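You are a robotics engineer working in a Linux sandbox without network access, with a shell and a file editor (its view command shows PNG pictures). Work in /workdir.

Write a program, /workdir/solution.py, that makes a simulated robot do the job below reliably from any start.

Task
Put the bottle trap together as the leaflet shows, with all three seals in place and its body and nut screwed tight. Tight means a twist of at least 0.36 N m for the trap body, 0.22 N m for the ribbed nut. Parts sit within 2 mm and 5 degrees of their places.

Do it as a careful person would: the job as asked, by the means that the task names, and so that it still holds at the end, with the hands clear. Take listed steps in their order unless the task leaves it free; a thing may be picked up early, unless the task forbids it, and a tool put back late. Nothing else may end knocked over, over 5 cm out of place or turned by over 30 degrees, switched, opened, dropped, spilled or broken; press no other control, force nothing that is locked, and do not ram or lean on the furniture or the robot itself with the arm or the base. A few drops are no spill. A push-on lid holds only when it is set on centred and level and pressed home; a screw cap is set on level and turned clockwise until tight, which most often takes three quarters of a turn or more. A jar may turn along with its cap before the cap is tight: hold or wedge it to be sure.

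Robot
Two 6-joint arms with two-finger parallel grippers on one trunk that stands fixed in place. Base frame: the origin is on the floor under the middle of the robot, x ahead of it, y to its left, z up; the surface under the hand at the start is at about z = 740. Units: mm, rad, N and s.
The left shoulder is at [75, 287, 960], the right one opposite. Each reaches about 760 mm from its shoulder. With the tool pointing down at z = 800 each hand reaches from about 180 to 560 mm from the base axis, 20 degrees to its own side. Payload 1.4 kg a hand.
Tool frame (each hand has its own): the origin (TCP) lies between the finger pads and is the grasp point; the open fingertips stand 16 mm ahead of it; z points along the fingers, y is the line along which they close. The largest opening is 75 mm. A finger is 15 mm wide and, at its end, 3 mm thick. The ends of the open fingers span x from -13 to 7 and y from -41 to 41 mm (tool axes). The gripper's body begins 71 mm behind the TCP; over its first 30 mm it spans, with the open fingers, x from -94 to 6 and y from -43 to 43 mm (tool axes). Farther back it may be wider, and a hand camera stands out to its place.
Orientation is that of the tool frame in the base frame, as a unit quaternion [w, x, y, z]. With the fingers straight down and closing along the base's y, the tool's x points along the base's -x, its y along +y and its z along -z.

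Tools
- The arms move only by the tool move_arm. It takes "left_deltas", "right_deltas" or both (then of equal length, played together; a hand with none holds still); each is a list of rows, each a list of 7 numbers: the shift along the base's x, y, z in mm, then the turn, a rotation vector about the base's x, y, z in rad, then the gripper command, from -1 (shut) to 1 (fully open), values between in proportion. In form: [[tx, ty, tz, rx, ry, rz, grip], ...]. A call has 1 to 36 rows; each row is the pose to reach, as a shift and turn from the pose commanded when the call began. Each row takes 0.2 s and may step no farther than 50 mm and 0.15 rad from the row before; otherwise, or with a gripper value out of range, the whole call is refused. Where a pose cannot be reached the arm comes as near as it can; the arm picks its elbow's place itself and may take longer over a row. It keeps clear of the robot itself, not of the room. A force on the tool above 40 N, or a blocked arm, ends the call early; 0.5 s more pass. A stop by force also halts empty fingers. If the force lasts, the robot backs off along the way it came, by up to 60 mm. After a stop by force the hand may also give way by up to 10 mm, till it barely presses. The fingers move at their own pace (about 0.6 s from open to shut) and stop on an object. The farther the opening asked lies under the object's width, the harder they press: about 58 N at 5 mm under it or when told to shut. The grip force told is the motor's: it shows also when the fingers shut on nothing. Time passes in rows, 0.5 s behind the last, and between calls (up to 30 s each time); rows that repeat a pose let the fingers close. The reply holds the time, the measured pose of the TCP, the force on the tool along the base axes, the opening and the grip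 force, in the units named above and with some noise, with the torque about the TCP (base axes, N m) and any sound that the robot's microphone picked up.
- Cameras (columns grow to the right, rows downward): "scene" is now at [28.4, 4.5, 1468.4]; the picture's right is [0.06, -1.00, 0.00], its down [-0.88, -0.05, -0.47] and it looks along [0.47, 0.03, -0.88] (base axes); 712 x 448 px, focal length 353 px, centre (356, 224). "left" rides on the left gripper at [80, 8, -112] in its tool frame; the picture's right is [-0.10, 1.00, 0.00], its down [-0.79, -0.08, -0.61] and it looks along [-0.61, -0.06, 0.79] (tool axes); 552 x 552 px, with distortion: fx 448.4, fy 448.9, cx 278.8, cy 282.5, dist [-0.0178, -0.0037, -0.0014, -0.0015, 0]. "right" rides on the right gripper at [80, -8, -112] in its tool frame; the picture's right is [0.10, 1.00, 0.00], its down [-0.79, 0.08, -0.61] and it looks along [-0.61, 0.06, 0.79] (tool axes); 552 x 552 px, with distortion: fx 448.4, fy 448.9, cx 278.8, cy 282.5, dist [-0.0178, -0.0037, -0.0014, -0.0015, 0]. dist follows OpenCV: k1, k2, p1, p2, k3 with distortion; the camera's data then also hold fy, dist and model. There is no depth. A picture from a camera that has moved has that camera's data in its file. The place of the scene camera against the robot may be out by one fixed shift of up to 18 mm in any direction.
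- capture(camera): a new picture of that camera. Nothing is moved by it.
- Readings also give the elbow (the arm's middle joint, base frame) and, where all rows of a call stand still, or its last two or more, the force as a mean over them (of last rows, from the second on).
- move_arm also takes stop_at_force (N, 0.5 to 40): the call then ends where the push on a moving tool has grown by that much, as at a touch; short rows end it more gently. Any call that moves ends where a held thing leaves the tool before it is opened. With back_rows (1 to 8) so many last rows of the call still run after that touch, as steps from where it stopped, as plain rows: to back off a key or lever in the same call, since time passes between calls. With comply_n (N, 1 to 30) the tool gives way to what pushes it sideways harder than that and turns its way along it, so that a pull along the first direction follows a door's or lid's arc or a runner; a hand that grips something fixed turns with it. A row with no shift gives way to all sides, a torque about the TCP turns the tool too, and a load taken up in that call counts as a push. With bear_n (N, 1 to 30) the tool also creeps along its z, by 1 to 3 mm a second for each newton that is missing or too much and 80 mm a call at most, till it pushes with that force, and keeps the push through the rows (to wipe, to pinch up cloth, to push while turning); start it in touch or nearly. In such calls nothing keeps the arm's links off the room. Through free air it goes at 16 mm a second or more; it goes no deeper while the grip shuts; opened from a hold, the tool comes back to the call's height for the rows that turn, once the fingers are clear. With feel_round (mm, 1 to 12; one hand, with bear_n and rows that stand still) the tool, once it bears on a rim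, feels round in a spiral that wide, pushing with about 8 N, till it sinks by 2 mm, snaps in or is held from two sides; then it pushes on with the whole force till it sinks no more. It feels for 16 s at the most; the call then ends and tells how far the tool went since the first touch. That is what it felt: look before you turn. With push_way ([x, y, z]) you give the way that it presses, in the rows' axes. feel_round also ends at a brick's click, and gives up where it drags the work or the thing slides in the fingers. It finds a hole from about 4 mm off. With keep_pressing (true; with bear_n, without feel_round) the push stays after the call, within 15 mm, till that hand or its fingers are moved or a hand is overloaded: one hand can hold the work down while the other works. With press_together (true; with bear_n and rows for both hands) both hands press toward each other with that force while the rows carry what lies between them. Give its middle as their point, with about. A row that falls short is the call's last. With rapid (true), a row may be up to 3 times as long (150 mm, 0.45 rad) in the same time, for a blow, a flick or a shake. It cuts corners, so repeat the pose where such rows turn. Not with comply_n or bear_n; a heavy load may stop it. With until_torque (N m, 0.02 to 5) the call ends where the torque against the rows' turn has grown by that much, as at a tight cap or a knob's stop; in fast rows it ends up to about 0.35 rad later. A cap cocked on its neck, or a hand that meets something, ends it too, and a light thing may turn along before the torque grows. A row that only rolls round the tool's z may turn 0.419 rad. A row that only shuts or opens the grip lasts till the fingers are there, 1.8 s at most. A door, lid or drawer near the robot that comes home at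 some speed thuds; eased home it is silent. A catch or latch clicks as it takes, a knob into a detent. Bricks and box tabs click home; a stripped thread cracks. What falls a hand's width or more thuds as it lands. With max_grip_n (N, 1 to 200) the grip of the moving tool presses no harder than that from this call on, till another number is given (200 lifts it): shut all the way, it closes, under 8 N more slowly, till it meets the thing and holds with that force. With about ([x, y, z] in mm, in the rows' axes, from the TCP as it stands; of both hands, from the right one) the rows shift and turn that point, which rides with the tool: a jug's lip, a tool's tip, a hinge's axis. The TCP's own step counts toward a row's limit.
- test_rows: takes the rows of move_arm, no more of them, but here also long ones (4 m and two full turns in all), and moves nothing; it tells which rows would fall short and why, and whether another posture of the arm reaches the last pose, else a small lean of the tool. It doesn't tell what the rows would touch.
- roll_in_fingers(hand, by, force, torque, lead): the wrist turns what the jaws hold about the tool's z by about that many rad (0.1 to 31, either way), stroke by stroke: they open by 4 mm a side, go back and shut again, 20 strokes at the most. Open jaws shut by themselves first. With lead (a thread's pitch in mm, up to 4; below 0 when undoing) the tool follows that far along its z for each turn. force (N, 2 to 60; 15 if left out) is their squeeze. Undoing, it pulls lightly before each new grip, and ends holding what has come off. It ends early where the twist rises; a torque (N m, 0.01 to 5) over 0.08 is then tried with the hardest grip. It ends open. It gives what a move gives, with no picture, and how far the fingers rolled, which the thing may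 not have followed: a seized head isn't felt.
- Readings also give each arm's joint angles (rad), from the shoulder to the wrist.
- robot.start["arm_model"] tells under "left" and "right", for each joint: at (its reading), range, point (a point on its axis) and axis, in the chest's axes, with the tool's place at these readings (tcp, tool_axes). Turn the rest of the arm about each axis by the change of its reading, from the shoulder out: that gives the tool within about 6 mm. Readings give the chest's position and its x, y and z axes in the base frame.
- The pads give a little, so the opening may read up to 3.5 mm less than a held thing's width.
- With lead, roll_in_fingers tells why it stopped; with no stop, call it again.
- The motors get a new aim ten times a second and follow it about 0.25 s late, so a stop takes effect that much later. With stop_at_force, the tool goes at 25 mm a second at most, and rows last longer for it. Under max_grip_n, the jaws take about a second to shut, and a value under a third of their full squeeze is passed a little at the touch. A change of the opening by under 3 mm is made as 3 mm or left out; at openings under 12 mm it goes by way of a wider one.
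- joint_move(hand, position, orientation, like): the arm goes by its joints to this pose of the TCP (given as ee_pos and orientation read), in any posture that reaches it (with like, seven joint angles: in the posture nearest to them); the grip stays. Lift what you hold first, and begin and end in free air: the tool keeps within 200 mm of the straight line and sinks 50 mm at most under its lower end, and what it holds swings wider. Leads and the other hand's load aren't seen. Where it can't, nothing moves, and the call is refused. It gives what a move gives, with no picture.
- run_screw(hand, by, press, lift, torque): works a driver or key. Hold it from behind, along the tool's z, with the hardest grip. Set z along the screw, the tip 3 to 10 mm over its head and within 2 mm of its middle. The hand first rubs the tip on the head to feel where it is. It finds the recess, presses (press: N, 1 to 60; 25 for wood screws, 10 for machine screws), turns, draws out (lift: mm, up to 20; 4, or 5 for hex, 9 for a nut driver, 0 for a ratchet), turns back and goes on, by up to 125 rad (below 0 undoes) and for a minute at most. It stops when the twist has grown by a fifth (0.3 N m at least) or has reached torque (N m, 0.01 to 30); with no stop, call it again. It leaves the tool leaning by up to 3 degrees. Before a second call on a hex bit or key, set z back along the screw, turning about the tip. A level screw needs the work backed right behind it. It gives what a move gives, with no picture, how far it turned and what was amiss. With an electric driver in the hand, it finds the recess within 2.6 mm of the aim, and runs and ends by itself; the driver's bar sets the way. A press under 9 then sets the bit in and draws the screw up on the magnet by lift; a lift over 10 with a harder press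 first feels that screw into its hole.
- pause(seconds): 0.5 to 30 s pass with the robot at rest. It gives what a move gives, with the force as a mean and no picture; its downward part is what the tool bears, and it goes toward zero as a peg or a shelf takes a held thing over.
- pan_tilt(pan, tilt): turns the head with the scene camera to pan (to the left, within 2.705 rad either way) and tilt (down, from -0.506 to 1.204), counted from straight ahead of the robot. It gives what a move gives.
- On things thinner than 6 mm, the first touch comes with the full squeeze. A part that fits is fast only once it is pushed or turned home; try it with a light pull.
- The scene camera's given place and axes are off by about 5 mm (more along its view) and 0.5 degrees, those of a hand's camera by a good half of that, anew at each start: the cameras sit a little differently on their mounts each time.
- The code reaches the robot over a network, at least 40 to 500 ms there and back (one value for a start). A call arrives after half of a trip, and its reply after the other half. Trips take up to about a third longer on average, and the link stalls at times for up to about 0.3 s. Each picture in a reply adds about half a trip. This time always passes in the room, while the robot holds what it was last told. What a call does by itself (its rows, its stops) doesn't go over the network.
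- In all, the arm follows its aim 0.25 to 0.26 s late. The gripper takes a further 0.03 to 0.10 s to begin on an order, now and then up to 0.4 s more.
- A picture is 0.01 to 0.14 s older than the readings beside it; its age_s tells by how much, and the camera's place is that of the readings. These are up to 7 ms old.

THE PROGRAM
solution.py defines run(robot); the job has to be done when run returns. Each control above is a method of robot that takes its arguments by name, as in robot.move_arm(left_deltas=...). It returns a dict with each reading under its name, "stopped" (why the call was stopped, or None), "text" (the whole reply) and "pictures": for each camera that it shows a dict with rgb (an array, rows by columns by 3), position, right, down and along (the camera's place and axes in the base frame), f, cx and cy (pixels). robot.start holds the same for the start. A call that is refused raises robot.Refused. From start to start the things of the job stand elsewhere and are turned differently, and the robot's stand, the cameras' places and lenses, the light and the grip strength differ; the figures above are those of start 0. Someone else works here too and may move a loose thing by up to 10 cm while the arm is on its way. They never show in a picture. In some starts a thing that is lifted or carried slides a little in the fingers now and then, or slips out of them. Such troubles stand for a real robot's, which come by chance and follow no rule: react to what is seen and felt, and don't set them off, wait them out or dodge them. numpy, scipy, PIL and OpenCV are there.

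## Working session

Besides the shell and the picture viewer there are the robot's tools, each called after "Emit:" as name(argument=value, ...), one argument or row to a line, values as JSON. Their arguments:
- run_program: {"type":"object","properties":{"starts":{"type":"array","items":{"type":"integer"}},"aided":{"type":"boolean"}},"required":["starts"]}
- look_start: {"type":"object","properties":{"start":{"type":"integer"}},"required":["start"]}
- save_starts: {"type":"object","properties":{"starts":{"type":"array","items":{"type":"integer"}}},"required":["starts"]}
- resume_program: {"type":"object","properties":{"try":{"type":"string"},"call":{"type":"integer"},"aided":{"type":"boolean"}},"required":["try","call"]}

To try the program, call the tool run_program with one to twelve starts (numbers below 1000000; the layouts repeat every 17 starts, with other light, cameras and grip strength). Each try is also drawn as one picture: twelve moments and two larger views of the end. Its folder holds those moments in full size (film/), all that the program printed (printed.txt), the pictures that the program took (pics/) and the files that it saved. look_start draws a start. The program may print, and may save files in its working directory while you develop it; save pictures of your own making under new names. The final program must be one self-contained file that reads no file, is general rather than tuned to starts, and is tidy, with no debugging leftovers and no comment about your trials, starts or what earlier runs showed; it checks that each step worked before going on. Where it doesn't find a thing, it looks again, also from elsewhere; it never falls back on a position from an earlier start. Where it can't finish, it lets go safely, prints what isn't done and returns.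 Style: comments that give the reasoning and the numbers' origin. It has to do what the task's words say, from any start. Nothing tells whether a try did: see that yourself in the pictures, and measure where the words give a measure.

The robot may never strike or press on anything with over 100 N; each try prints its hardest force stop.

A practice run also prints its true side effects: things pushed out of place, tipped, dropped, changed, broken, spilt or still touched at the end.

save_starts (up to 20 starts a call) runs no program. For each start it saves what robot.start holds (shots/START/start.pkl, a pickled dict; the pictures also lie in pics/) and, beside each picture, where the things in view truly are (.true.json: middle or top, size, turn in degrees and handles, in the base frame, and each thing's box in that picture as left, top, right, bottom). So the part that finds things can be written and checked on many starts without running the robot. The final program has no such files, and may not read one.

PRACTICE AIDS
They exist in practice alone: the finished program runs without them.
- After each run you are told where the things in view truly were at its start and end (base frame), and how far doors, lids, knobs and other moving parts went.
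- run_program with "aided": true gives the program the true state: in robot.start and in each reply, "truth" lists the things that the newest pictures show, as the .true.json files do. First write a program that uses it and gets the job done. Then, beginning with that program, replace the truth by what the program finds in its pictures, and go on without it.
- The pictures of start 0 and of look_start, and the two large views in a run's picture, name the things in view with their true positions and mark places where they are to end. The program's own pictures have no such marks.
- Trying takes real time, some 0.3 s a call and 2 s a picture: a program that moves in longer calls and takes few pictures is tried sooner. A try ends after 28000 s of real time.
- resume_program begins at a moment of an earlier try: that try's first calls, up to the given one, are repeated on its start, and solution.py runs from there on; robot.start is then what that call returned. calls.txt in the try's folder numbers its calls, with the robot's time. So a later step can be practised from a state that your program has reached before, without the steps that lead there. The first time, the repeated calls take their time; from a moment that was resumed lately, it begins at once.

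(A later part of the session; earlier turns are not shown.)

View /workdir/runs/027_start33/film.png

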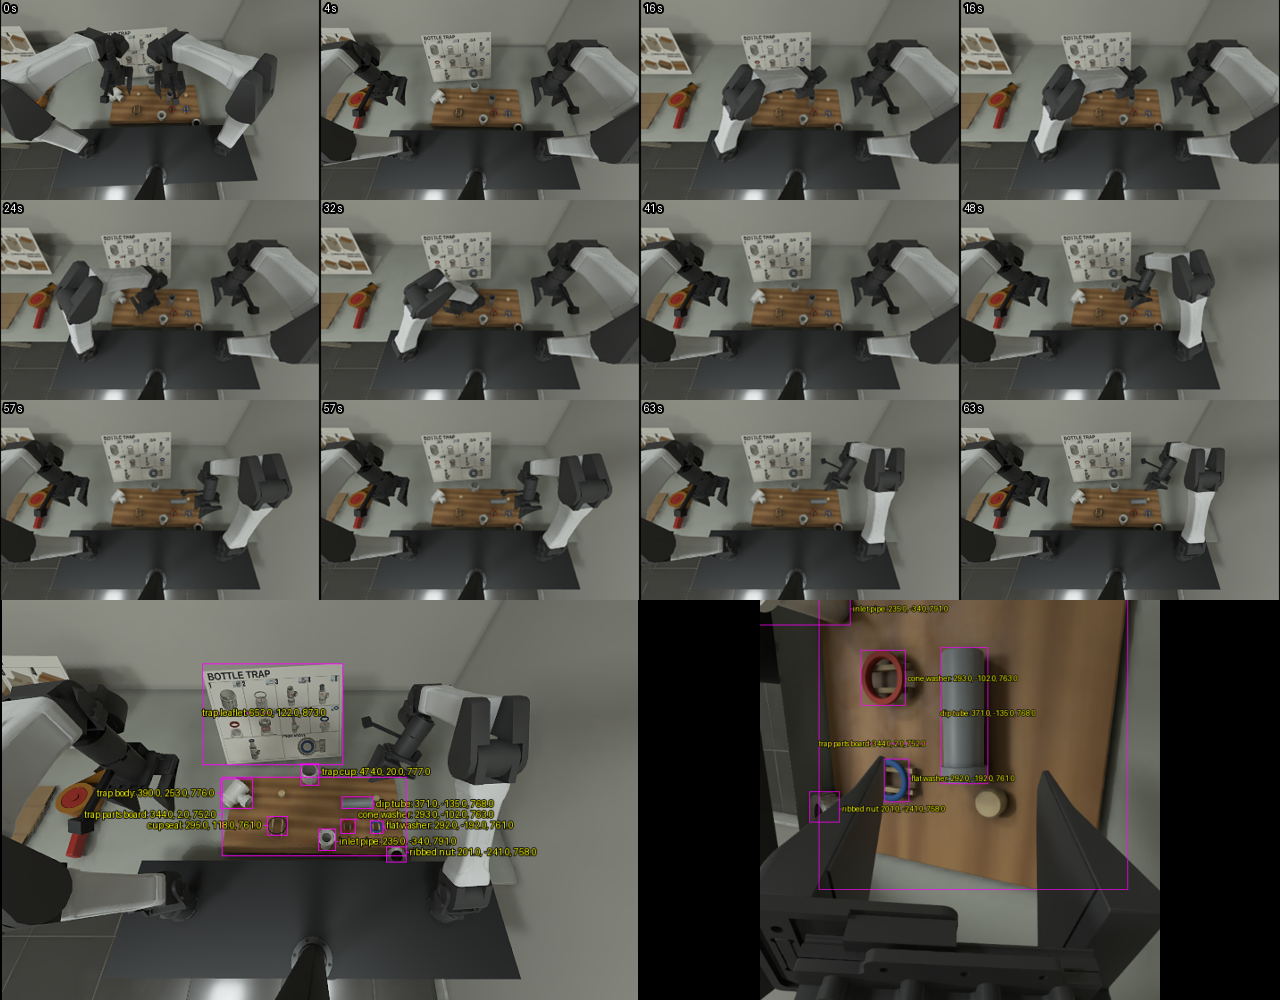

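```bash
cd /workdir; ls; wc -l src/*.py dev/*.py; cat dev/mk.sh; cat src/a_head.py src/b_shapes.py
```

```text
dev
pics
runs
shots
solution.py
src
start0
    95 src/a_head.py
   226 src/b_shapes.py
   225 src/c_vision.py
    84 src/d_arm.py
   195 src/e_world.py
   253 src/f_rig.py
   247 src/g_find.py
    87 src/h_hands.py
    33 dev/base0.py
    83 dev/base1.py
    89 dev/batch.py
    82 dev/devlib.py
    24 dev/fake.py
    17 dev/kin.py
    35 dev/off.py
    10 dev/ov.py
    10 dev/pics.py
     8 dev/rd.py
    27 dev/rp.py
    53 dev/shape.py
    19 dev/sv.py
    12 dev/t1.py
    18 dev/t10.py
    12 dev/t11.py
    16 dev/t12.py
    17 dev/t13.py
    14 dev/t14.py
     8 dev/t15.py
     9 dev/t16.py
    24 dev/t2.py
     7 dev/t20.py
     7 dev/t21.py
     9 dev/t22.py
    32 dev/t23.py
    24 dev/t24.py
    28 dev/t3.py
    11 dev/t30.py
    15 dev/t31.py
    14 dev/t32.py
    19 dev/t33.py
     7 dev/t34.py
    45 dev/t4.py
    14 dev/t5.py
    33 dev/t6.py
    11 dev/t7.py
    17 dev/t8.py
    14 dev/t9.py
    23 dev/vis0.py
     7 dev/x1.py
    32 dev/x10.py
    30 dev/x11.py
    30 dev/x12.py
    16 dev/x13.py
    79 dev/x2.py
    14 dev/x20.py
    12 dev/x3.py
    28 dev/x4.py
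    31 dev/x5.py
    36 dev/x6.py
    26 dev/x7.py
    28 dev/x8.py
    16 dev/x9.py
   103 dev/xlib.py
  2850 total
#!/bin/bash
# build solution.py from the sources plus an experiment
cd /workdir; cat src/*.py dev/devlib.py "$@" > solution.py; python -c "import ast;ast.parse(open('solution.py').read())"
"""Assemble the bottle trap."""
import copy
import functools

import cv2
import numpy as np
from scipy.spatial.transform import Rotation

cv2.setNumThreads(1)  # the pictures are too small to gain from threads

# Units: mm, rad, N. A pose is a 4 x 4 matrix; a "nudge" is a shift and a rotation vector in its own axes.
X, Y, Z = np.eye(3)
DEG = np.pi / 180
TABLE = 740.0             # given by the task
BOARD_TOP = TABLE + 10.0  # the parts board is 10 mm thick


class Stuck(Exception):
    """A step cannot be done as planned."""


def turn(vector):
    return cv2.Rodrigues(np.asarray(vector, float))[0]


def turn_of(matrix):
    return cv2.Rodrigues(np.ascontiguousarray(matrix[:3, :3]))[0].ravel()


def pose(shift=(0, 0, 0), rotation=np.eye(3)):
    result = np.eye(4)
    result[:3, :3], result[:3, 3] = rotation, shift
    return result


def inv(T):
    return pose(-T[:3, :3].T @ T[:3, 3], T[:3, :3].T)


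def nudge(d):
    return pose(d[:3], turn(d[3:]))


def gap(A, B):
    """The nudge that takes pose A to pose B."""
    D = inv(A) @ B
    return np.r_[D[:3, 3], turn_of(D)]


def between(A, B, share):
    return A @ nudge(gap(A, B) * share)


def raised(T, height):
    return pose(height * Z) @ T


def adjoint(T):
    """Carries a nudge in T's own axes over to the axes that T is given in."""
    A = np.kron(np.eye(2), T[:3, :3])
    A[:3, 3:] = np.cross(T[:3, 3], T[:3, :3].T).T
    return A


def spread_of(shifts, degrees):
    """The covariance of a nudge with these standard deviations."""
    return np.diag(np.r_[np.broadcast_to(shifts, 3), np.broadcast_to(degrees, 3) * DEG] ** 2)


def moved(T, points):
    return points @ T[:3, :3].T + T[:3, 3]


def unit(v):
    return v / np.maximum(np.linalg.norm(v, axis=-1, keepdims=True), 1e-9)


def angle_between(a, b):
    return float(np.arccos(np.clip(unit(a) @ unit(b), -1, 1)))


def box_distance(points, low, high):
    """From points to a box; negative inside it."""
    beyond = np.maximum(low - points, points - high)
    return np.sqrt(np.sum(np.maximum(beyond, 0) ** 2, axis=-1)) + np.minimum(beyond.max(axis=-1), 0)


def swing(a, b):
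    """The smallest rotation that takes direction a to direction b."""
    axis = np.cross(a, b)
    if np.linalg.norm(axis) < 1e-9 and a @ b < 0:
        axis = np.cross(a, [0.6, 0.48, 0.64])
    return turn(unit(axis) * angle_between(a, b))


# ---------------------------------------------------------------------------------------------------------------
# Shapes. Each lists its edges as rows of (point, tangent, outward direction); an edge that is only a crease has
# no outward direction.

class Lathe:
    """A solid of revolution about z, from its closed (radius, height) outline, counter-clockwise. The corners
    listed in dull show no edge in a picture."""

    def __init__(self, outline, frame=np.eye(4), dull=()):
        self.frame, self.dull = frame, dull
        self.start = np.array(outline, float)
        self.run = np.roll(self.start, -1, axis=0) - self.start
        self.normal = unit(self.run[:, ::-1] * [1, -1])

    def distance(self, points):
        """From points to the surface."""
        points = moved(inv(self.frame), points)
        away = np.stack([np.hypot(points[..., 0], points[..., 1]), points[..., 2]], axis=-1)[..., None, :] - self.start
        share = np.clip(np.sum(away * self.run, axis=-1) / np.sum(self.run ** 2, axis=-1), 0, 1)
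        return np.sqrt(np.sum((away - share[..., None] * self.run) ** 2, axis=-1).min(axis=-1))

    def skin(self):
        """Points on the outer rims, which stand for the solid when it is carried."""
        rims = self.start[(self.normal[:, 0] > 0.5) | (np.roll(self.normal, 1, axis=0)[:, 0] > 0.5)]
        rims = rims[np.unique(np.round(rims[:, 1] / 12), return_index=True)[1]]
        rims = np.vstack([rims, rims.mean(axis=0)])
        a = np.arange(10) * np.pi / 5
        return moved(self.frame, np.vstack([np.c_[r * np.cos(a), r * np.sin(a), z + 0 * a] for r, z in rims]))

    def edges(self, eye, step):
        eye = moved(inv(self.frame), eye)
        away, bearing = np.hypot(eye[0], eye[1]), np.arctan2(eye[1], eye[0])
        rows = [np.zeros((0, 9))]
        for k, ((r, z), normal, run) in enumerate(zip(self.start, self.normal, self.run)):
            before = self.normal[k - 1]
            if r > 0 and k not in self.dull:
                a = bearing + np.linspace(0, 2 * np.pi, int(2 * np.pi * r / step) + 4, endpoint=False)
                c, s = np.cos(a), np.sin(a)
                seen = [n[0] * (away * np.cos(a - bearing) - r) + n[1] * (eye[2] - z) > 0 for n in (before, normal)]
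                rim = seen[0] != seen[1]
                crease = seen[0] & seen[1] & (before @ normal < 0.85)
                out = unit(before + normal)
                rows.append(np.c_[r * c, r * s, z + 0 * a, -s, c, 0 * a,
                                  np.c_[out[0] * c, out[0] * s, out[1] + 0 * a] * rim[:, None]][rim | crease])
            # The two lines where the cone of this segment turns away from the eye.
            limb = (normal[0] * r + normal[1] * (z - eye[2])) / (normal[0] * away + 1e-9)
            count = int(np.hypot(*run) / step + 0.5)
            if abs(limb) < 1 and normal[0] > 0.1 and count:
                along = [r, z] + (np.arange(count)[:, None] + 0.5) / count * run
                for a in bearing + np.array([1, -1]) * np.arccos(limb):
                    spin = np.array([[np.cos(a), np.sin(a), 0], [0, 0, 1]])
                    rows.append(np.c_[along @ spin, np.tile(np.r_[unit(run) @ spin, normal @ spin], (count, 1))])
        rows = np.vstack(rows).reshape(-1, 3, 3) @ self.frame[:3, :3].T
        rows[:, 0] += self.frame[:3, 3]
        return rows

    def cuts(self, starts, ends):
        """Which of the segments from starts to ends pass through the surface."""
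        P = moved(inv(self.frame), starts)
        D = moved(inv(self.frame), ends) - P
        (r0, z0), (dr, dz) = self.start.T, self.run.T
        # On a cone dz * radius = u + v t, which squared is a quadratic in t.
        u, v = dz * r0 + dr * (P[:, 2:] - z0), dr * D[:, 2:]
        flat = [np.sum(a[:, :2] * b[:, :2], axis=1, keepdims=True) for a, b in ((D, D), (P, D), (P, P))]
        a, b, c = dz ** 2 * flat[0] - v * v, dz ** 2 * flat[1] - u * v, dz ** 2 * flat[2] - u * u
        root = np.sqrt(np.maximum(b * b - a * c, 0))
        hit = np.zeros(len(P), bool)
        for sign in (1, -1):
            t = (-b + sign * root) / np.where(np.abs(a) > 1e-9, a, 1e-9)
            r = np.sqrt(np.maximum((flat[0] * t + 2 * flat[1]) * t + flat[2], 0)) - r0
            z = P[:, 2:] + t * D[:, 2:] - z0
            share = (r * dr + z * dz) / (dr * dr + dz * dz)
            on_cone = np.abs(r * self.normal[:, 0] + z * self.normal[:, 1]) < 0.01
            hit |= (on_cone & (t > 0) & (t < 1) & (share >= 0) & (share <= 1)).any(axis=1)
        return hit


def line_edges(corners, outward, step):
    """Edge rows along a polyline."""
    rows = []
    for a, b in zip(corners[:-1], corners[1:]):
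        a, b = np.array(a, float), np.array(b, float)
        count = max(1, int(np.linalg.norm(b - a) / step))
        rows += [[a + (b - a) * (k + 0.5) / count, unit(b - a), outward] for k in range(count)]
    return np.array(rows, float)


class Part:
    """A rigid thing made of lathes. Its origin lies on its axis at half height; z points up when it is fitted."""

    def __init__(self, paint, *lathes):
        self.paint, self.lathes = paint, lathes
        self.radius, self.half = lathes[0].start.max(axis=0)
        self.reach = max(np.linalg.norm(lathe.start, axis=1).max() for lathe in lathes)
        self.skin = np.vstack([lathe.skin() for lathe in lathes])

    def distance(self, points):
        return np.min([lathe.distance(points) for lathe in self.lathes], axis=0)

    def cuts(self, starts, ends):
        return np.any([lathe.cuts(starts, ends) for lathe in self.lathes], axis=0)

    def edges(self, eye, step):
        """The edges that the eye sees, and the paint to look for at each."""
        rows = np.vstack([lathe.edges(eye, step) for lathe in self.lathes])
        sight = unit(eye - rows[:, 0])
        clear = rows[:, 0] + 0.3 * rows[:, 2] + 0.5 * sight
        seen = ~self.cuts(clear, eye[None])
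        if self.paint != "plain":  # colour changes only where something else lies behind the edge
            seen &= rows[:, 2].any(axis=1) & ~self.cuts(clear, clear - 150 * sight)
        return rows[seen], np.full(seen.sum(), self.paint)


class Board:
    """The parts board with its rails and pegs; origin in the middle of its top, x along its length."""
    HALF = np.array([280.2, 135.2])
    CORNER = 15.0
    # Rails: middle x, middle y, half length; each is 4.6 mm wide and 9 mm high.
    RAILS = [(-130.0, -50.0, 34.0), (-100.0, -50.0, 34.0), (95.5, -50.0, 23.5), (114.5, -50.0, 23.5),
             (185.0, -50.0, 24.0), (205.0, -50.0, 24.0)]
    PEGS = [(-110.2, 64.2), (204.7, 49.7)]
    PEG = [(0, 0), (11.6, 0), (11.6, 13.7), (0, 13.7)]

    def __init__(self):
        self.pegs = [Lathe(self.PEG, pose([x, y, 0])) for x, y in self.PEGS]

    def fittings_distance(self, points):
        rails = [box_distance(points, (x - 2.3, y - half, 0), (x + 2.3, y + half, 9)) for x, y, half in self.RAILS]
        return np.min(rails + [peg.distance(points) for peg in self.pegs], axis=0)

    def distance(self, points):
        return np.minimum(box_distance(points, np.r_[-self.HALF, -20], np.r_[self.HALF, 0]),
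                          self.fittings_distance(points))

    def edges(self, eye, step):
        sides = []
        for out, along in ((X, Y), (-X, Y), (Y, X), (-Y, X)):
            middle = out * np.r_[self.HALF, 0]
            end = along * (np.r_[self.HALF, 0] - self.CORNER)
            # The edges are rounded: the wood ends near the foot of a side that faces the eye, else near its top.
            middle = middle - (7.6 if (eye - middle) @ out > 0 else 1.5) * Z
            sides.append(line_edges([middle - end, middle + end], out, 4.0))
        fittings = [peg.edges(eye, 2.5) for peg in self.pegs]
        fittings = [rows[rows[:, 2].any(axis=1) & (rows[:, 0, 2] > 5)] for rows in fittings]
        for x, y, half in self.RAILS:
            for side in (1, -1):
                flank = x + 2.3 * side
                fittings.append(line_edges([(flank, y - half, 8.8), (flank, y + half, 8.8)], side * X, 4.0))
                fittings.append(line_edges([(x - 1, y + half * side, 8.8), (x + 1, y + half * side, 8.8)], side * Y, 1.0))
        sides, fittings = np.vstack(sides), np.vstack(fittings)
        return np.vstack([sides, fittings]), np.array(["wood"] * len(sides) + ["light"] * len(fittings))


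class Leaflet:
    """The A3 sheet, leaning back on its stand; origin on the table under the middle of its foot."""
    WIDTH, LENGTH = 420.0, 297.0
    UP = np.array([0, np.sin(28 * DEG), np.cos(28 * DEG)])

    def distance(self, points):
        sheet = np.stack([points[..., 0], points @ np.cross(self.UP, X), points @ self.UP], axis=-1)
        return box_distance(sheet, (-self.WIDTH / 2, 0, -50), (self.WIDTH / 2, 100, self.LENGTH))

    def edges(self, eye, step):
        a, b = (side * self.WIDTH / 2 * X + 2 * Z for side in (-1, 1))
        up = self.LENGTH * self.UP
        rows = np.vstack([line_edges(ends, out, 8.0) for ends, out in
                          (([a, b], -self.UP), ([a + up, b + up], self.UP), ([a, a + up], -X), ([b, b + up], X))])
        return rows, np.full(len(rows), "light")


class Fingers:
    """The outline of both fingers as the hand's own camera sees it, in tool axes."""
    # (x, distance outward from the pad, z), triangulated from pictures at several openings.
    PAD_SIDE = [(6, 0.1, 14.2), (-5.5, 0.1, 13.9), (-15.7, 0.2, 2.2), (-26.5, 0.8, -9.5), (-36.2, 1.4, -21.7)]
    BACK_SIDE = [(6.5, 2.7, 14.2), (6.7, 4.1, 7.2), (6.8, 5.4, -0.8), (7.1, 7.4, -11.8), (7.3, 12, -24.8),
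                 (7.6, 17.2, -38.8)]

    def __init__(self, opening):
        self.opening = opening

    def place(self, points, side):
        return (np.array(points, float) + Y * self.opening / 2) * [1, side, 1]

    def edges(self, eye, step):
        rows = []
        for side in (1, -1):
            rows.append(line_edges(self.place(self.PAD_SIDE, side), -side * Y, 1.5))
            rows.append(line_edges(self.place(self.BACK_SIDE, side), side * Y, 1.5))
            rows.append(line_edges(self.place([(6.5, 0.8, 14.7), (6.5, 2.0, 14.7)], side), Z, 0.3))
        rows = np.vstack(rows)
        return rows, np.full(len(rows), "black")

    def corners(self):
        """Sets of points whose hulls cover each finger, in two pieces, and the carriage behind them."""
        tip = self.PAD_SIDE[:4] + self.BACK_SIDE[:4] + [(7, 0, -12), (-27, 6, -11), (-6, 2.7, 14.5)]
        root = [(x, y, z) for z, back, thick in ((-10, -28, 7.4), (-36, -48, 17), (-50, -93, 28), (-66, -93, 28))
                for x in (back, 7.5) for y in (1, thick)]
        carriage = [(x, y, z) for x in (-94, -2) for y in (-60, 60) for z in (-61, -95)]
        return [self.place(piece, side) for piece in (tip, root) for side in (1, -1)] + [np.array(carriage, float)]


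def ring_outline(radius, half_width, half_height):
    a = np.linspace(0, 2 * np.pi, 16, endpoint=False)
    return np.c_[radius + half_width * np.cos(a), half_height * np.sin(a)]


# Outlines measured in close-up pictures of the parts.
PARTS = {
    "cup": Part("plain", Lathe([(0, -27), (25.9, -27), (27.7, -23.5), (28.4, 10.9), (30, 10.9), (30, 15.4),
                                (26.65, 15.4), (26.65, 26.5), (23.65, 26.5), (23.65, -24), (0, -24)])),
    "seal": Part("black", Lathe(ring_outline(28.35, 1.7, 1.7))),
    "body": Part("plain",
                 Lathe([(27.4, -41), (30, -41), (30, -32), (28.6, -28), (27.45, 21.2), (22.2, 29), (22.2, 41),
                        (19.5, 41), (19.5, 24.7), (16.15, 24.7), (16.15, 22.2), (24.8, 20), (24.8, -34), (27.4, -34)],
                       dull=[9]),
                 Lathe([(17.1, 22), (17.1, 39.2), (20.15, 39.2), (20.15, 55.6), (14.5, 55.6), (14.5, 22)],
                       pose([0, 0, -3], turn(Y * np.pi / 2)), dull=[0, 5])),
    "tube": Part("plain", Lathe([(13.15, -48.45), (15.85, -48.45), (15.85, 37.4), (18.7, 37.4), (18.7, 48.45),
                                 (16.9, 48.45), (16.9, 39.8), (13.15, 39.8)])),
    "cone": Part("red", Lathe([(16.5, -3.8), (18.5, -3.8), (22, 0.8), (22, 3.7), (16.5, 3.7)])),
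    "nut": Part("plain", Lathe([(23.8, -9.1), (26.3, -9.1), (26.2, 9.3), (16.9, 9.3), (16.9, 7.2), (23.8, 7.2)])),
    "pipe": Part("plain", Lathe([(13.3, -41.35), (15.9, -41.35), (15.9, 31.3), (24, 31.3), (24, 41.35), (21.7, 41.35),
                                 (21.7, 35.35), (13.3, 35.35)])),
    "washer": Part("blue", Lathe(ring_outline(17.1, 3.3, 2.25))),
}
BOARD, LEAFLET = Board(), Leaflet()
```

```bash
cd /workdir; cat src/c_vision.py
```

```text
# ---------------------------------------------------------------------------------------------------------------
# Fitting a shape's edges to a picture.

class Picture:
    """A picture without lens distortion, with the layers in which each paint stands out."""
    BINS = 8  # edge directions per half turn

    def __init__(self, data):
        self.f, self.centre = data["f"], np.array([data["cx"], data["cy"]]) - 0.5
        rgb = data["rgb"].astype(np.float32)
        if "dist" in data:
            given = np.array([[self.f, 0, self.centre[0]], [0, data["fy"], self.centre[1]], [0, 0, 1]])
            ideal = np.array([[self.f, 0, self.centre[0]], [0, self.f, self.centre[1]], [0, 0, 1]])
            maps = cv2.initUndistortRectifyMap(given, np.array(data["dist"]), None, ideal, rgb.shape[1::-1],
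                                               cv2.CV_32FC1)
            rgb = cv2.remap(rgb, *maps, cv2.INTER_CUBIC, borderMode=cv2.BORDER_REPLICATE)
        self.rgb = np.maximum(cv2.GaussianBlur(rgb, (0, 0), 0.7), 0)
        self.size = np.array(rgb.shape[1::-1])
        self.free = np.zeros(rgb.shape[:2], np.uint8)
        self.free[6:-6, 6:-6] = 1
        self.slopes, self.maps, self.small = {}, {}, None

    def coarse(self):
        """A copy at half size, in which edges are found from farther off."""
        if self.small is None:
            self.small = copy.copy(self)
            self.small.f, self.small.centre, self.small.size = self.f / 2, self.centre / 2 - 0.25, self.size // 2
            self.small.rgb = cv2.resize(self.rgb, tuple(self.small.size), interpolation=cv2.INTER_AREA)
            self.small.free, self.small.slopes, self.small.maps = self.free[::2, ::2], {}, {}
        return self.small

    def project(self, points):
        return self.f * points[..., :2] / np.maximum(points[..., 2:], 1.0) + self.centre

    def cover(self, points, margin):
        """Leave out what the hull of these points (camera axes) hides, and a margin in pixels round it."""
        points = points[points[:, 2] > 5]
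        if len(points) > 2:
            hull = cv2.convexHull(np.clip(self.project(points), -9000, 9000).round().astype(np.int32))
            cv2.fillConvexPoly(self.free, hull, 0)
            cv2.polylines(self.free, [hull], True, 0, 2 * margin)

    def shows(self, pixels):
        u, v = np.moveaxis(np.clip(pixels.round(), 0, self.size - 1).astype(int), -1, 0)
        return self.free[v, u] > 0

    def slope(self, paint):
        """The gradient that points into a thing of this paint, relative to the brightness there, and the size
        at which it counts half: three times the picture's grain, and no less than a step of about 4 %."""
        if paint not in self.slopes:
            r, g, b = np.moveaxis(self.rgb, -1, 0)
            grey = (r + 2 * g + b) / 4
            level = cv2.GaussianBlur(grey, (0, 0), 2.0) + 25
            layers = {"plain": [grey, r - b], "black": [-r], "light": [g], "red": [r - 1.5 * g], "blue": [b - r],
                      "wood": [np.log((r + 8) / (b + 8)) * 100]}[paint]
            slopes = [np.dstack([cv2.Sobel(layer, cv2.CV_32F, 1 - k, k) / 8 for k in (0, 1)]) for layer in layers]
            slope = slopes[0]
            if len(slopes) > 1:  # add a change of colour to one of brightness, whichever way they point
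                slope = slope + slopes[1] * np.sign(np.sum(slope * slopes[1], axis=2, keepdims=True)) * 0.7
            slope = slope / (100 if paint == "wood" else level[..., None])
            least = {"plain": 0.012, "black": 0.04, "light": 0.025, "red": 0.04, "blue": 0.04, "wood": 0.05}[paint]
            self.slopes[paint] = slope, max(least, 3 * float(np.median(np.abs(slope[::5, ::5]))))
        return self.slopes[paint]

    def edge_map(self, paint):
        """Per direction, how clearly (in %) an edge runs within about 2 pixels, less what is usual round there."""
        if paint not in self.maps:
            slope, half = self.slope(paint)
            size = np.hypot(slope[..., 0], slope[..., 1])
            clear = size ** 2 / (size ** 2 + (1.5 * half) ** 2)
            layers = []
            for a in np.arange(self.BINS if paint == "plain" else 2 * self.BINS) * np.pi / self.BINS:
                facing = (slope @ np.float32([np.cos(a), np.sin(a)])) / (size + 1e-6)
                facing = np.abs(facing) if paint == "plain" else facing
                layer = clear * np.clip((facing - 0.88) / 0.09, 0, 1)
                layer = cv2.GaussianBlur(cv2.dilate(cv2.blur(layer, (2, 2)), np.ones((3, 3))), (0, 0), 1.2)
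                layers.append(np.int8(100 * (layer - 0.6 * cv2.blur(layer, (21, 21))) * self.free))
            self.maps[paint] = np.array(layers)
        return self.maps[paint]

    def support(self, pixels, inward, paints):
        """The edge map's value for each edge point; pixels may have further axes in front."""
        u, v = (np.clip(pixels[..., k] + 0.5, 0, self.size[k] - 1).astype(np.int32) for k in (0, 1))
        bins = np.round(np.arctan2(inward[:, 1], inward[:, 0]) * self.BINS / np.pi).astype(int)
        result = np.zeros(u.shape, np.float32)
        for paint in set(paints):
            mine, layers = paints == paint, self.edge_map(paint)
            result[..., mine] = layers[bins[mine] % len(layers), v[..., mine], u[..., mine]]
        return result / 100

    def peaks(self, pixels, inward, paints, reach):
        """Offsets along each normal at which an edge of the same direction crosses it, and how clear they are."""
        offsets = np.arange(-reach - 1, reach + 2, 1.0)
        along = inward[:, ::-1] * [1, -1]
        clear = np.zeros((len(pixels), len(offsets)))
        for paint in set(paints):
            mine = paints == paint
            slope, half = self.slope(paint)
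            across = sideways = 0
            for shift in (-1.5, 0, 1.5):
                at = ((pixels + shift * along)[mine, None] + offsets[:, None] * inward[mine, None]).astype(np.float32)
                found = cv2.remap(slope, at[..., 0], at[..., 1], cv2.INTER_LINEAR)
                normal = np.sum(found * inward[mine, None], axis=2)
                across = across + (np.abs(normal) if paint == "plain" else normal) / 3
                sideways = sideways + np.abs(np.sum(found * along[mine, None], axis=2)) / 3
            clear[mine] = np.where(across > 1.5 * sideways, across, 0) / half
        before, here, after = clear[:, :-2], clear[:, 1:-1], clear[:, 2:]
        fine = 0.5 * (before - after) / np.minimum(before - 2 * here + after, -1e-6)
        weight = np.where((here > before) & (here >= after), here ** 2 / (here ** 2 + 1), 0)
        best = np.argsort(-weight, axis=1)[:, :4]
        return (np.take_along_axis(offsets[1:-1] + np.clip(fine, -0.5, 0.5), best, axis=1),
                np.take_along_axis(weight, best, axis=1))


@functools.lru_cache(maxsize=600)
def edges_from(shape, direction, distance, focal_length):
    """Edges hardly change with the eye's place, so they are worked out once for each rounded one."""
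    return shape.edges(unit(np.array(direction, float)) * distance, max(1.0, 4 * distance / focal_length))


class Outline:
    """A shape's visible edges in a picture at pose T (camera axes), and how they move when T is nudged."""

    def __init__(self, picture, shape, T, blockers=(), rough=False):
        eye = inv(T)[:3, 3]
        distance = 400.0 if rough else 1.08 ** round(np.log(np.linalg.norm(eye)) / np.log(1.08))
        rows, paints = edges_from(shape, tuple(np.round(unit(eye) * (5 if rough else 30))), distance, round(picture.f))
        self.whole = len(rows)
        points = moved(T, rows[:, 0])
        keep = points[:, 2] > 30
        if not rough:
            keep &= picture.shows(picture.project(points))
        for other, place in blockers:
            nearest = np.linalg.norm(np.cross(unit(points), place[:3, 3]), axis=1)
            test = keep & (nearest < other.reach)
            if test.any():
                keep[test] = ~other.cuts(moved(inv(place), points[test] - 0.7 * unit(points[test])), inv(place)[None, :3, 3])
        self.rows, self.paints, points = rows[keep], paints[keep], points[keep]
        self.pixels = picture.project(points)
        lens = np.zeros((len(points), 2, 3))
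        lens[:, 0, 0] = lens[:, 1, 1] = 1
        lens[:, :, 2] = -points[:, :2] / points[:, 2:]
        lens = (lens * picture.f / points[:, 2:, None]) @ T[:3, :3]
        self.flow = np.concatenate([lens, np.cross(self.rows[:, :1], lens)], axis=2)
        tangent, outward = (np.einsum("nij,nj->ni", lens, self.rows[:, k]) for k in (1, 2))
        self.inward = unit(tangent[:, ::-1] * [1, -1])
        self.inward[np.sum(self.inward * outward, axis=1) > 0] *= -1
        self.rate = np.einsum("ni,nij->nj", self.inward, self.flow)
        self.lengthwise = np.abs(self.rows[:, 1, 2]) > 0.5


def balanced(values, lengthwise):
    """The mean over a part's edge points, marked down if only its sides or only its rims fit, as straight lines do."""
    mean = values.mean(axis=-1)
    if min(lengthwise.mean(), 1 - lengthwise.mean()) < 0.1:
        return mean
    return 0.5 * mean + 0.5 * np.minimum(values[..., lengthwise].mean(axis=-1), values[..., ~lengthwise].mean(axis=-1))


class Fit:
    """A shape's pose in camera axes, fitted to the picture from a start, under a Gaussian prior."""
    PIXEL_NOISE = 0.8  # of one edge point; twice what is seen, because neighbours err alike

    def __init__(self, picture, shape, start, prior, spread, blockers=(), rounds=(6, 4, 3)):
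        self.pose, self.quality, self.likeness, self.count, self.share = start, 0.0, 0.0, 0, 0.0
        self.info, self.pull, self.surprise = np.zeros((6, 6)), np.zeros(6), 0.0
        prior_info = np.linalg.inv(spread)
        for reach in rounds:
            outline = Outline(picture, shape, self.pose, blockers)
            self.count, self.share = len(outline.pixels), len(outline.pixels) / max(outline.whole, 1)
            if self.count < 12:
                self.quality = self.likeness = 0.0
                return
            offsets, clear = picture.peaks(outline.pixels, outline.inward, outline.paints, reach)
            home, d = gap(self.pose, prior), np.zeros(6)
            # Soft assignment of edges, with a tolerance that shrinks; 0.15 stands for "no edge here".
            for tolerance in np.geomspace(reach / 2, 0.8, 8):
                belief = clear * np.exp(-0.5 * ((offsets - (outline.rate @ d)[:, None]) / tolerance) ** 2)
                total = belief.sum(axis=1)
                target, weight = np.sum(belief * offsets, axis=1) / (total + 1e-9), total / (total + 0.15)
                weighted = outline.rate.T * weight / max(self.PIXEL_NOISE, tolerance) ** 2
                self.info = weighted @ outline.rate
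                d = np.linalg.solve(self.info + prior_info, weighted @ target + prior_info @ home)
            self.pull = weighted @ (target - outline.rate @ d)
            self.pose = self.pose @ nudge(d)
            self.quality = float(belief.max(axis=1).mean())
        # Bare wood inside the outline speaks against it: there red is over twice blue, on the plastic it is not.
        inside = np.clip(outline.pixels + 3 * outline.inward, 0, picture.size - 1).astype(int)
        red, _, blue = picture.rgb[inside[:, 1], inside[:, 0]].T
        wood = np.mean((red > 2 * blue + 8) & (outline.paints == "plain"))
        self.likeness = float(balanced(belief.max(axis=1), outline.lengthwise) * min(1, 1.25 - wood))
        home = gap(self.pose, prior)
        self.surprise = float(home @ prior_info @ home)


def match(picture, shape, prior, spread, blockers=()):
    """The best Fit within a prior. Where that leaves the edges several pixels of play, poses drawn from it are
    first tried against the edge maps, and the best ones bred, so that the fit starts at the right edges."""
    outline = Outline(picture, shape, prior, blockers)
    starts = [prior]
    if len(outline.pixels) >= 12:
        few = slice(None, None, len(outline.pixels) // 150 + 1)
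        flow, root = outline.flow[few], np.linalg.cholesky(spread)
        play = np.sqrt(np.mean(np.sum((flow @ root) ** 2, axis=(1, 2))))
        if play > 1.5:
            random = np.random.default_rng(0)
            draws = 1.3 * random.standard_normal((int(np.clip(12 * play ** 2, 400, 8000)), 6))
            for scatter in (6, 3, 1.5, 0):
                pixels = outline.pixels[few] + np.moveaxis(flow @ root @ draws.T, 2, 0)
                score = picture.support(pixels, outline.inward[few], outline.paints[few]).mean(axis=1)
                draws = draws[np.argsort(0.004 * np.sum(draws ** 2, axis=1) - score)[:40]]
                if scatter:
                    children = np.repeat(draws, 20, axis=0)
                    draws = np.vstack([draws, children + min(0.7, scatter / play) * random.standard_normal(children.shape)])
            chosen = [np.zeros(6)]
            for draw in draws:
                apart = [np.sqrt(np.mean((outline.rate @ root @ (draw - other)) ** 2)) for other in chosen]
                if min(apart) > 2 and len(chosen) < 4:
                    chosen.append(draw)
            starts = [prior @ nudge(root @ draw) for draw in chosen]
    fits = [Fit(picture, shape, start, prior, spread, blockers) for start in starts]
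    most = max(fit.count for fit in fits) + 1
    return max(fits, key=lambda fit: fit.quality * np.sqrt(fit.count / most) - 0.003 * fit.surprise)
```

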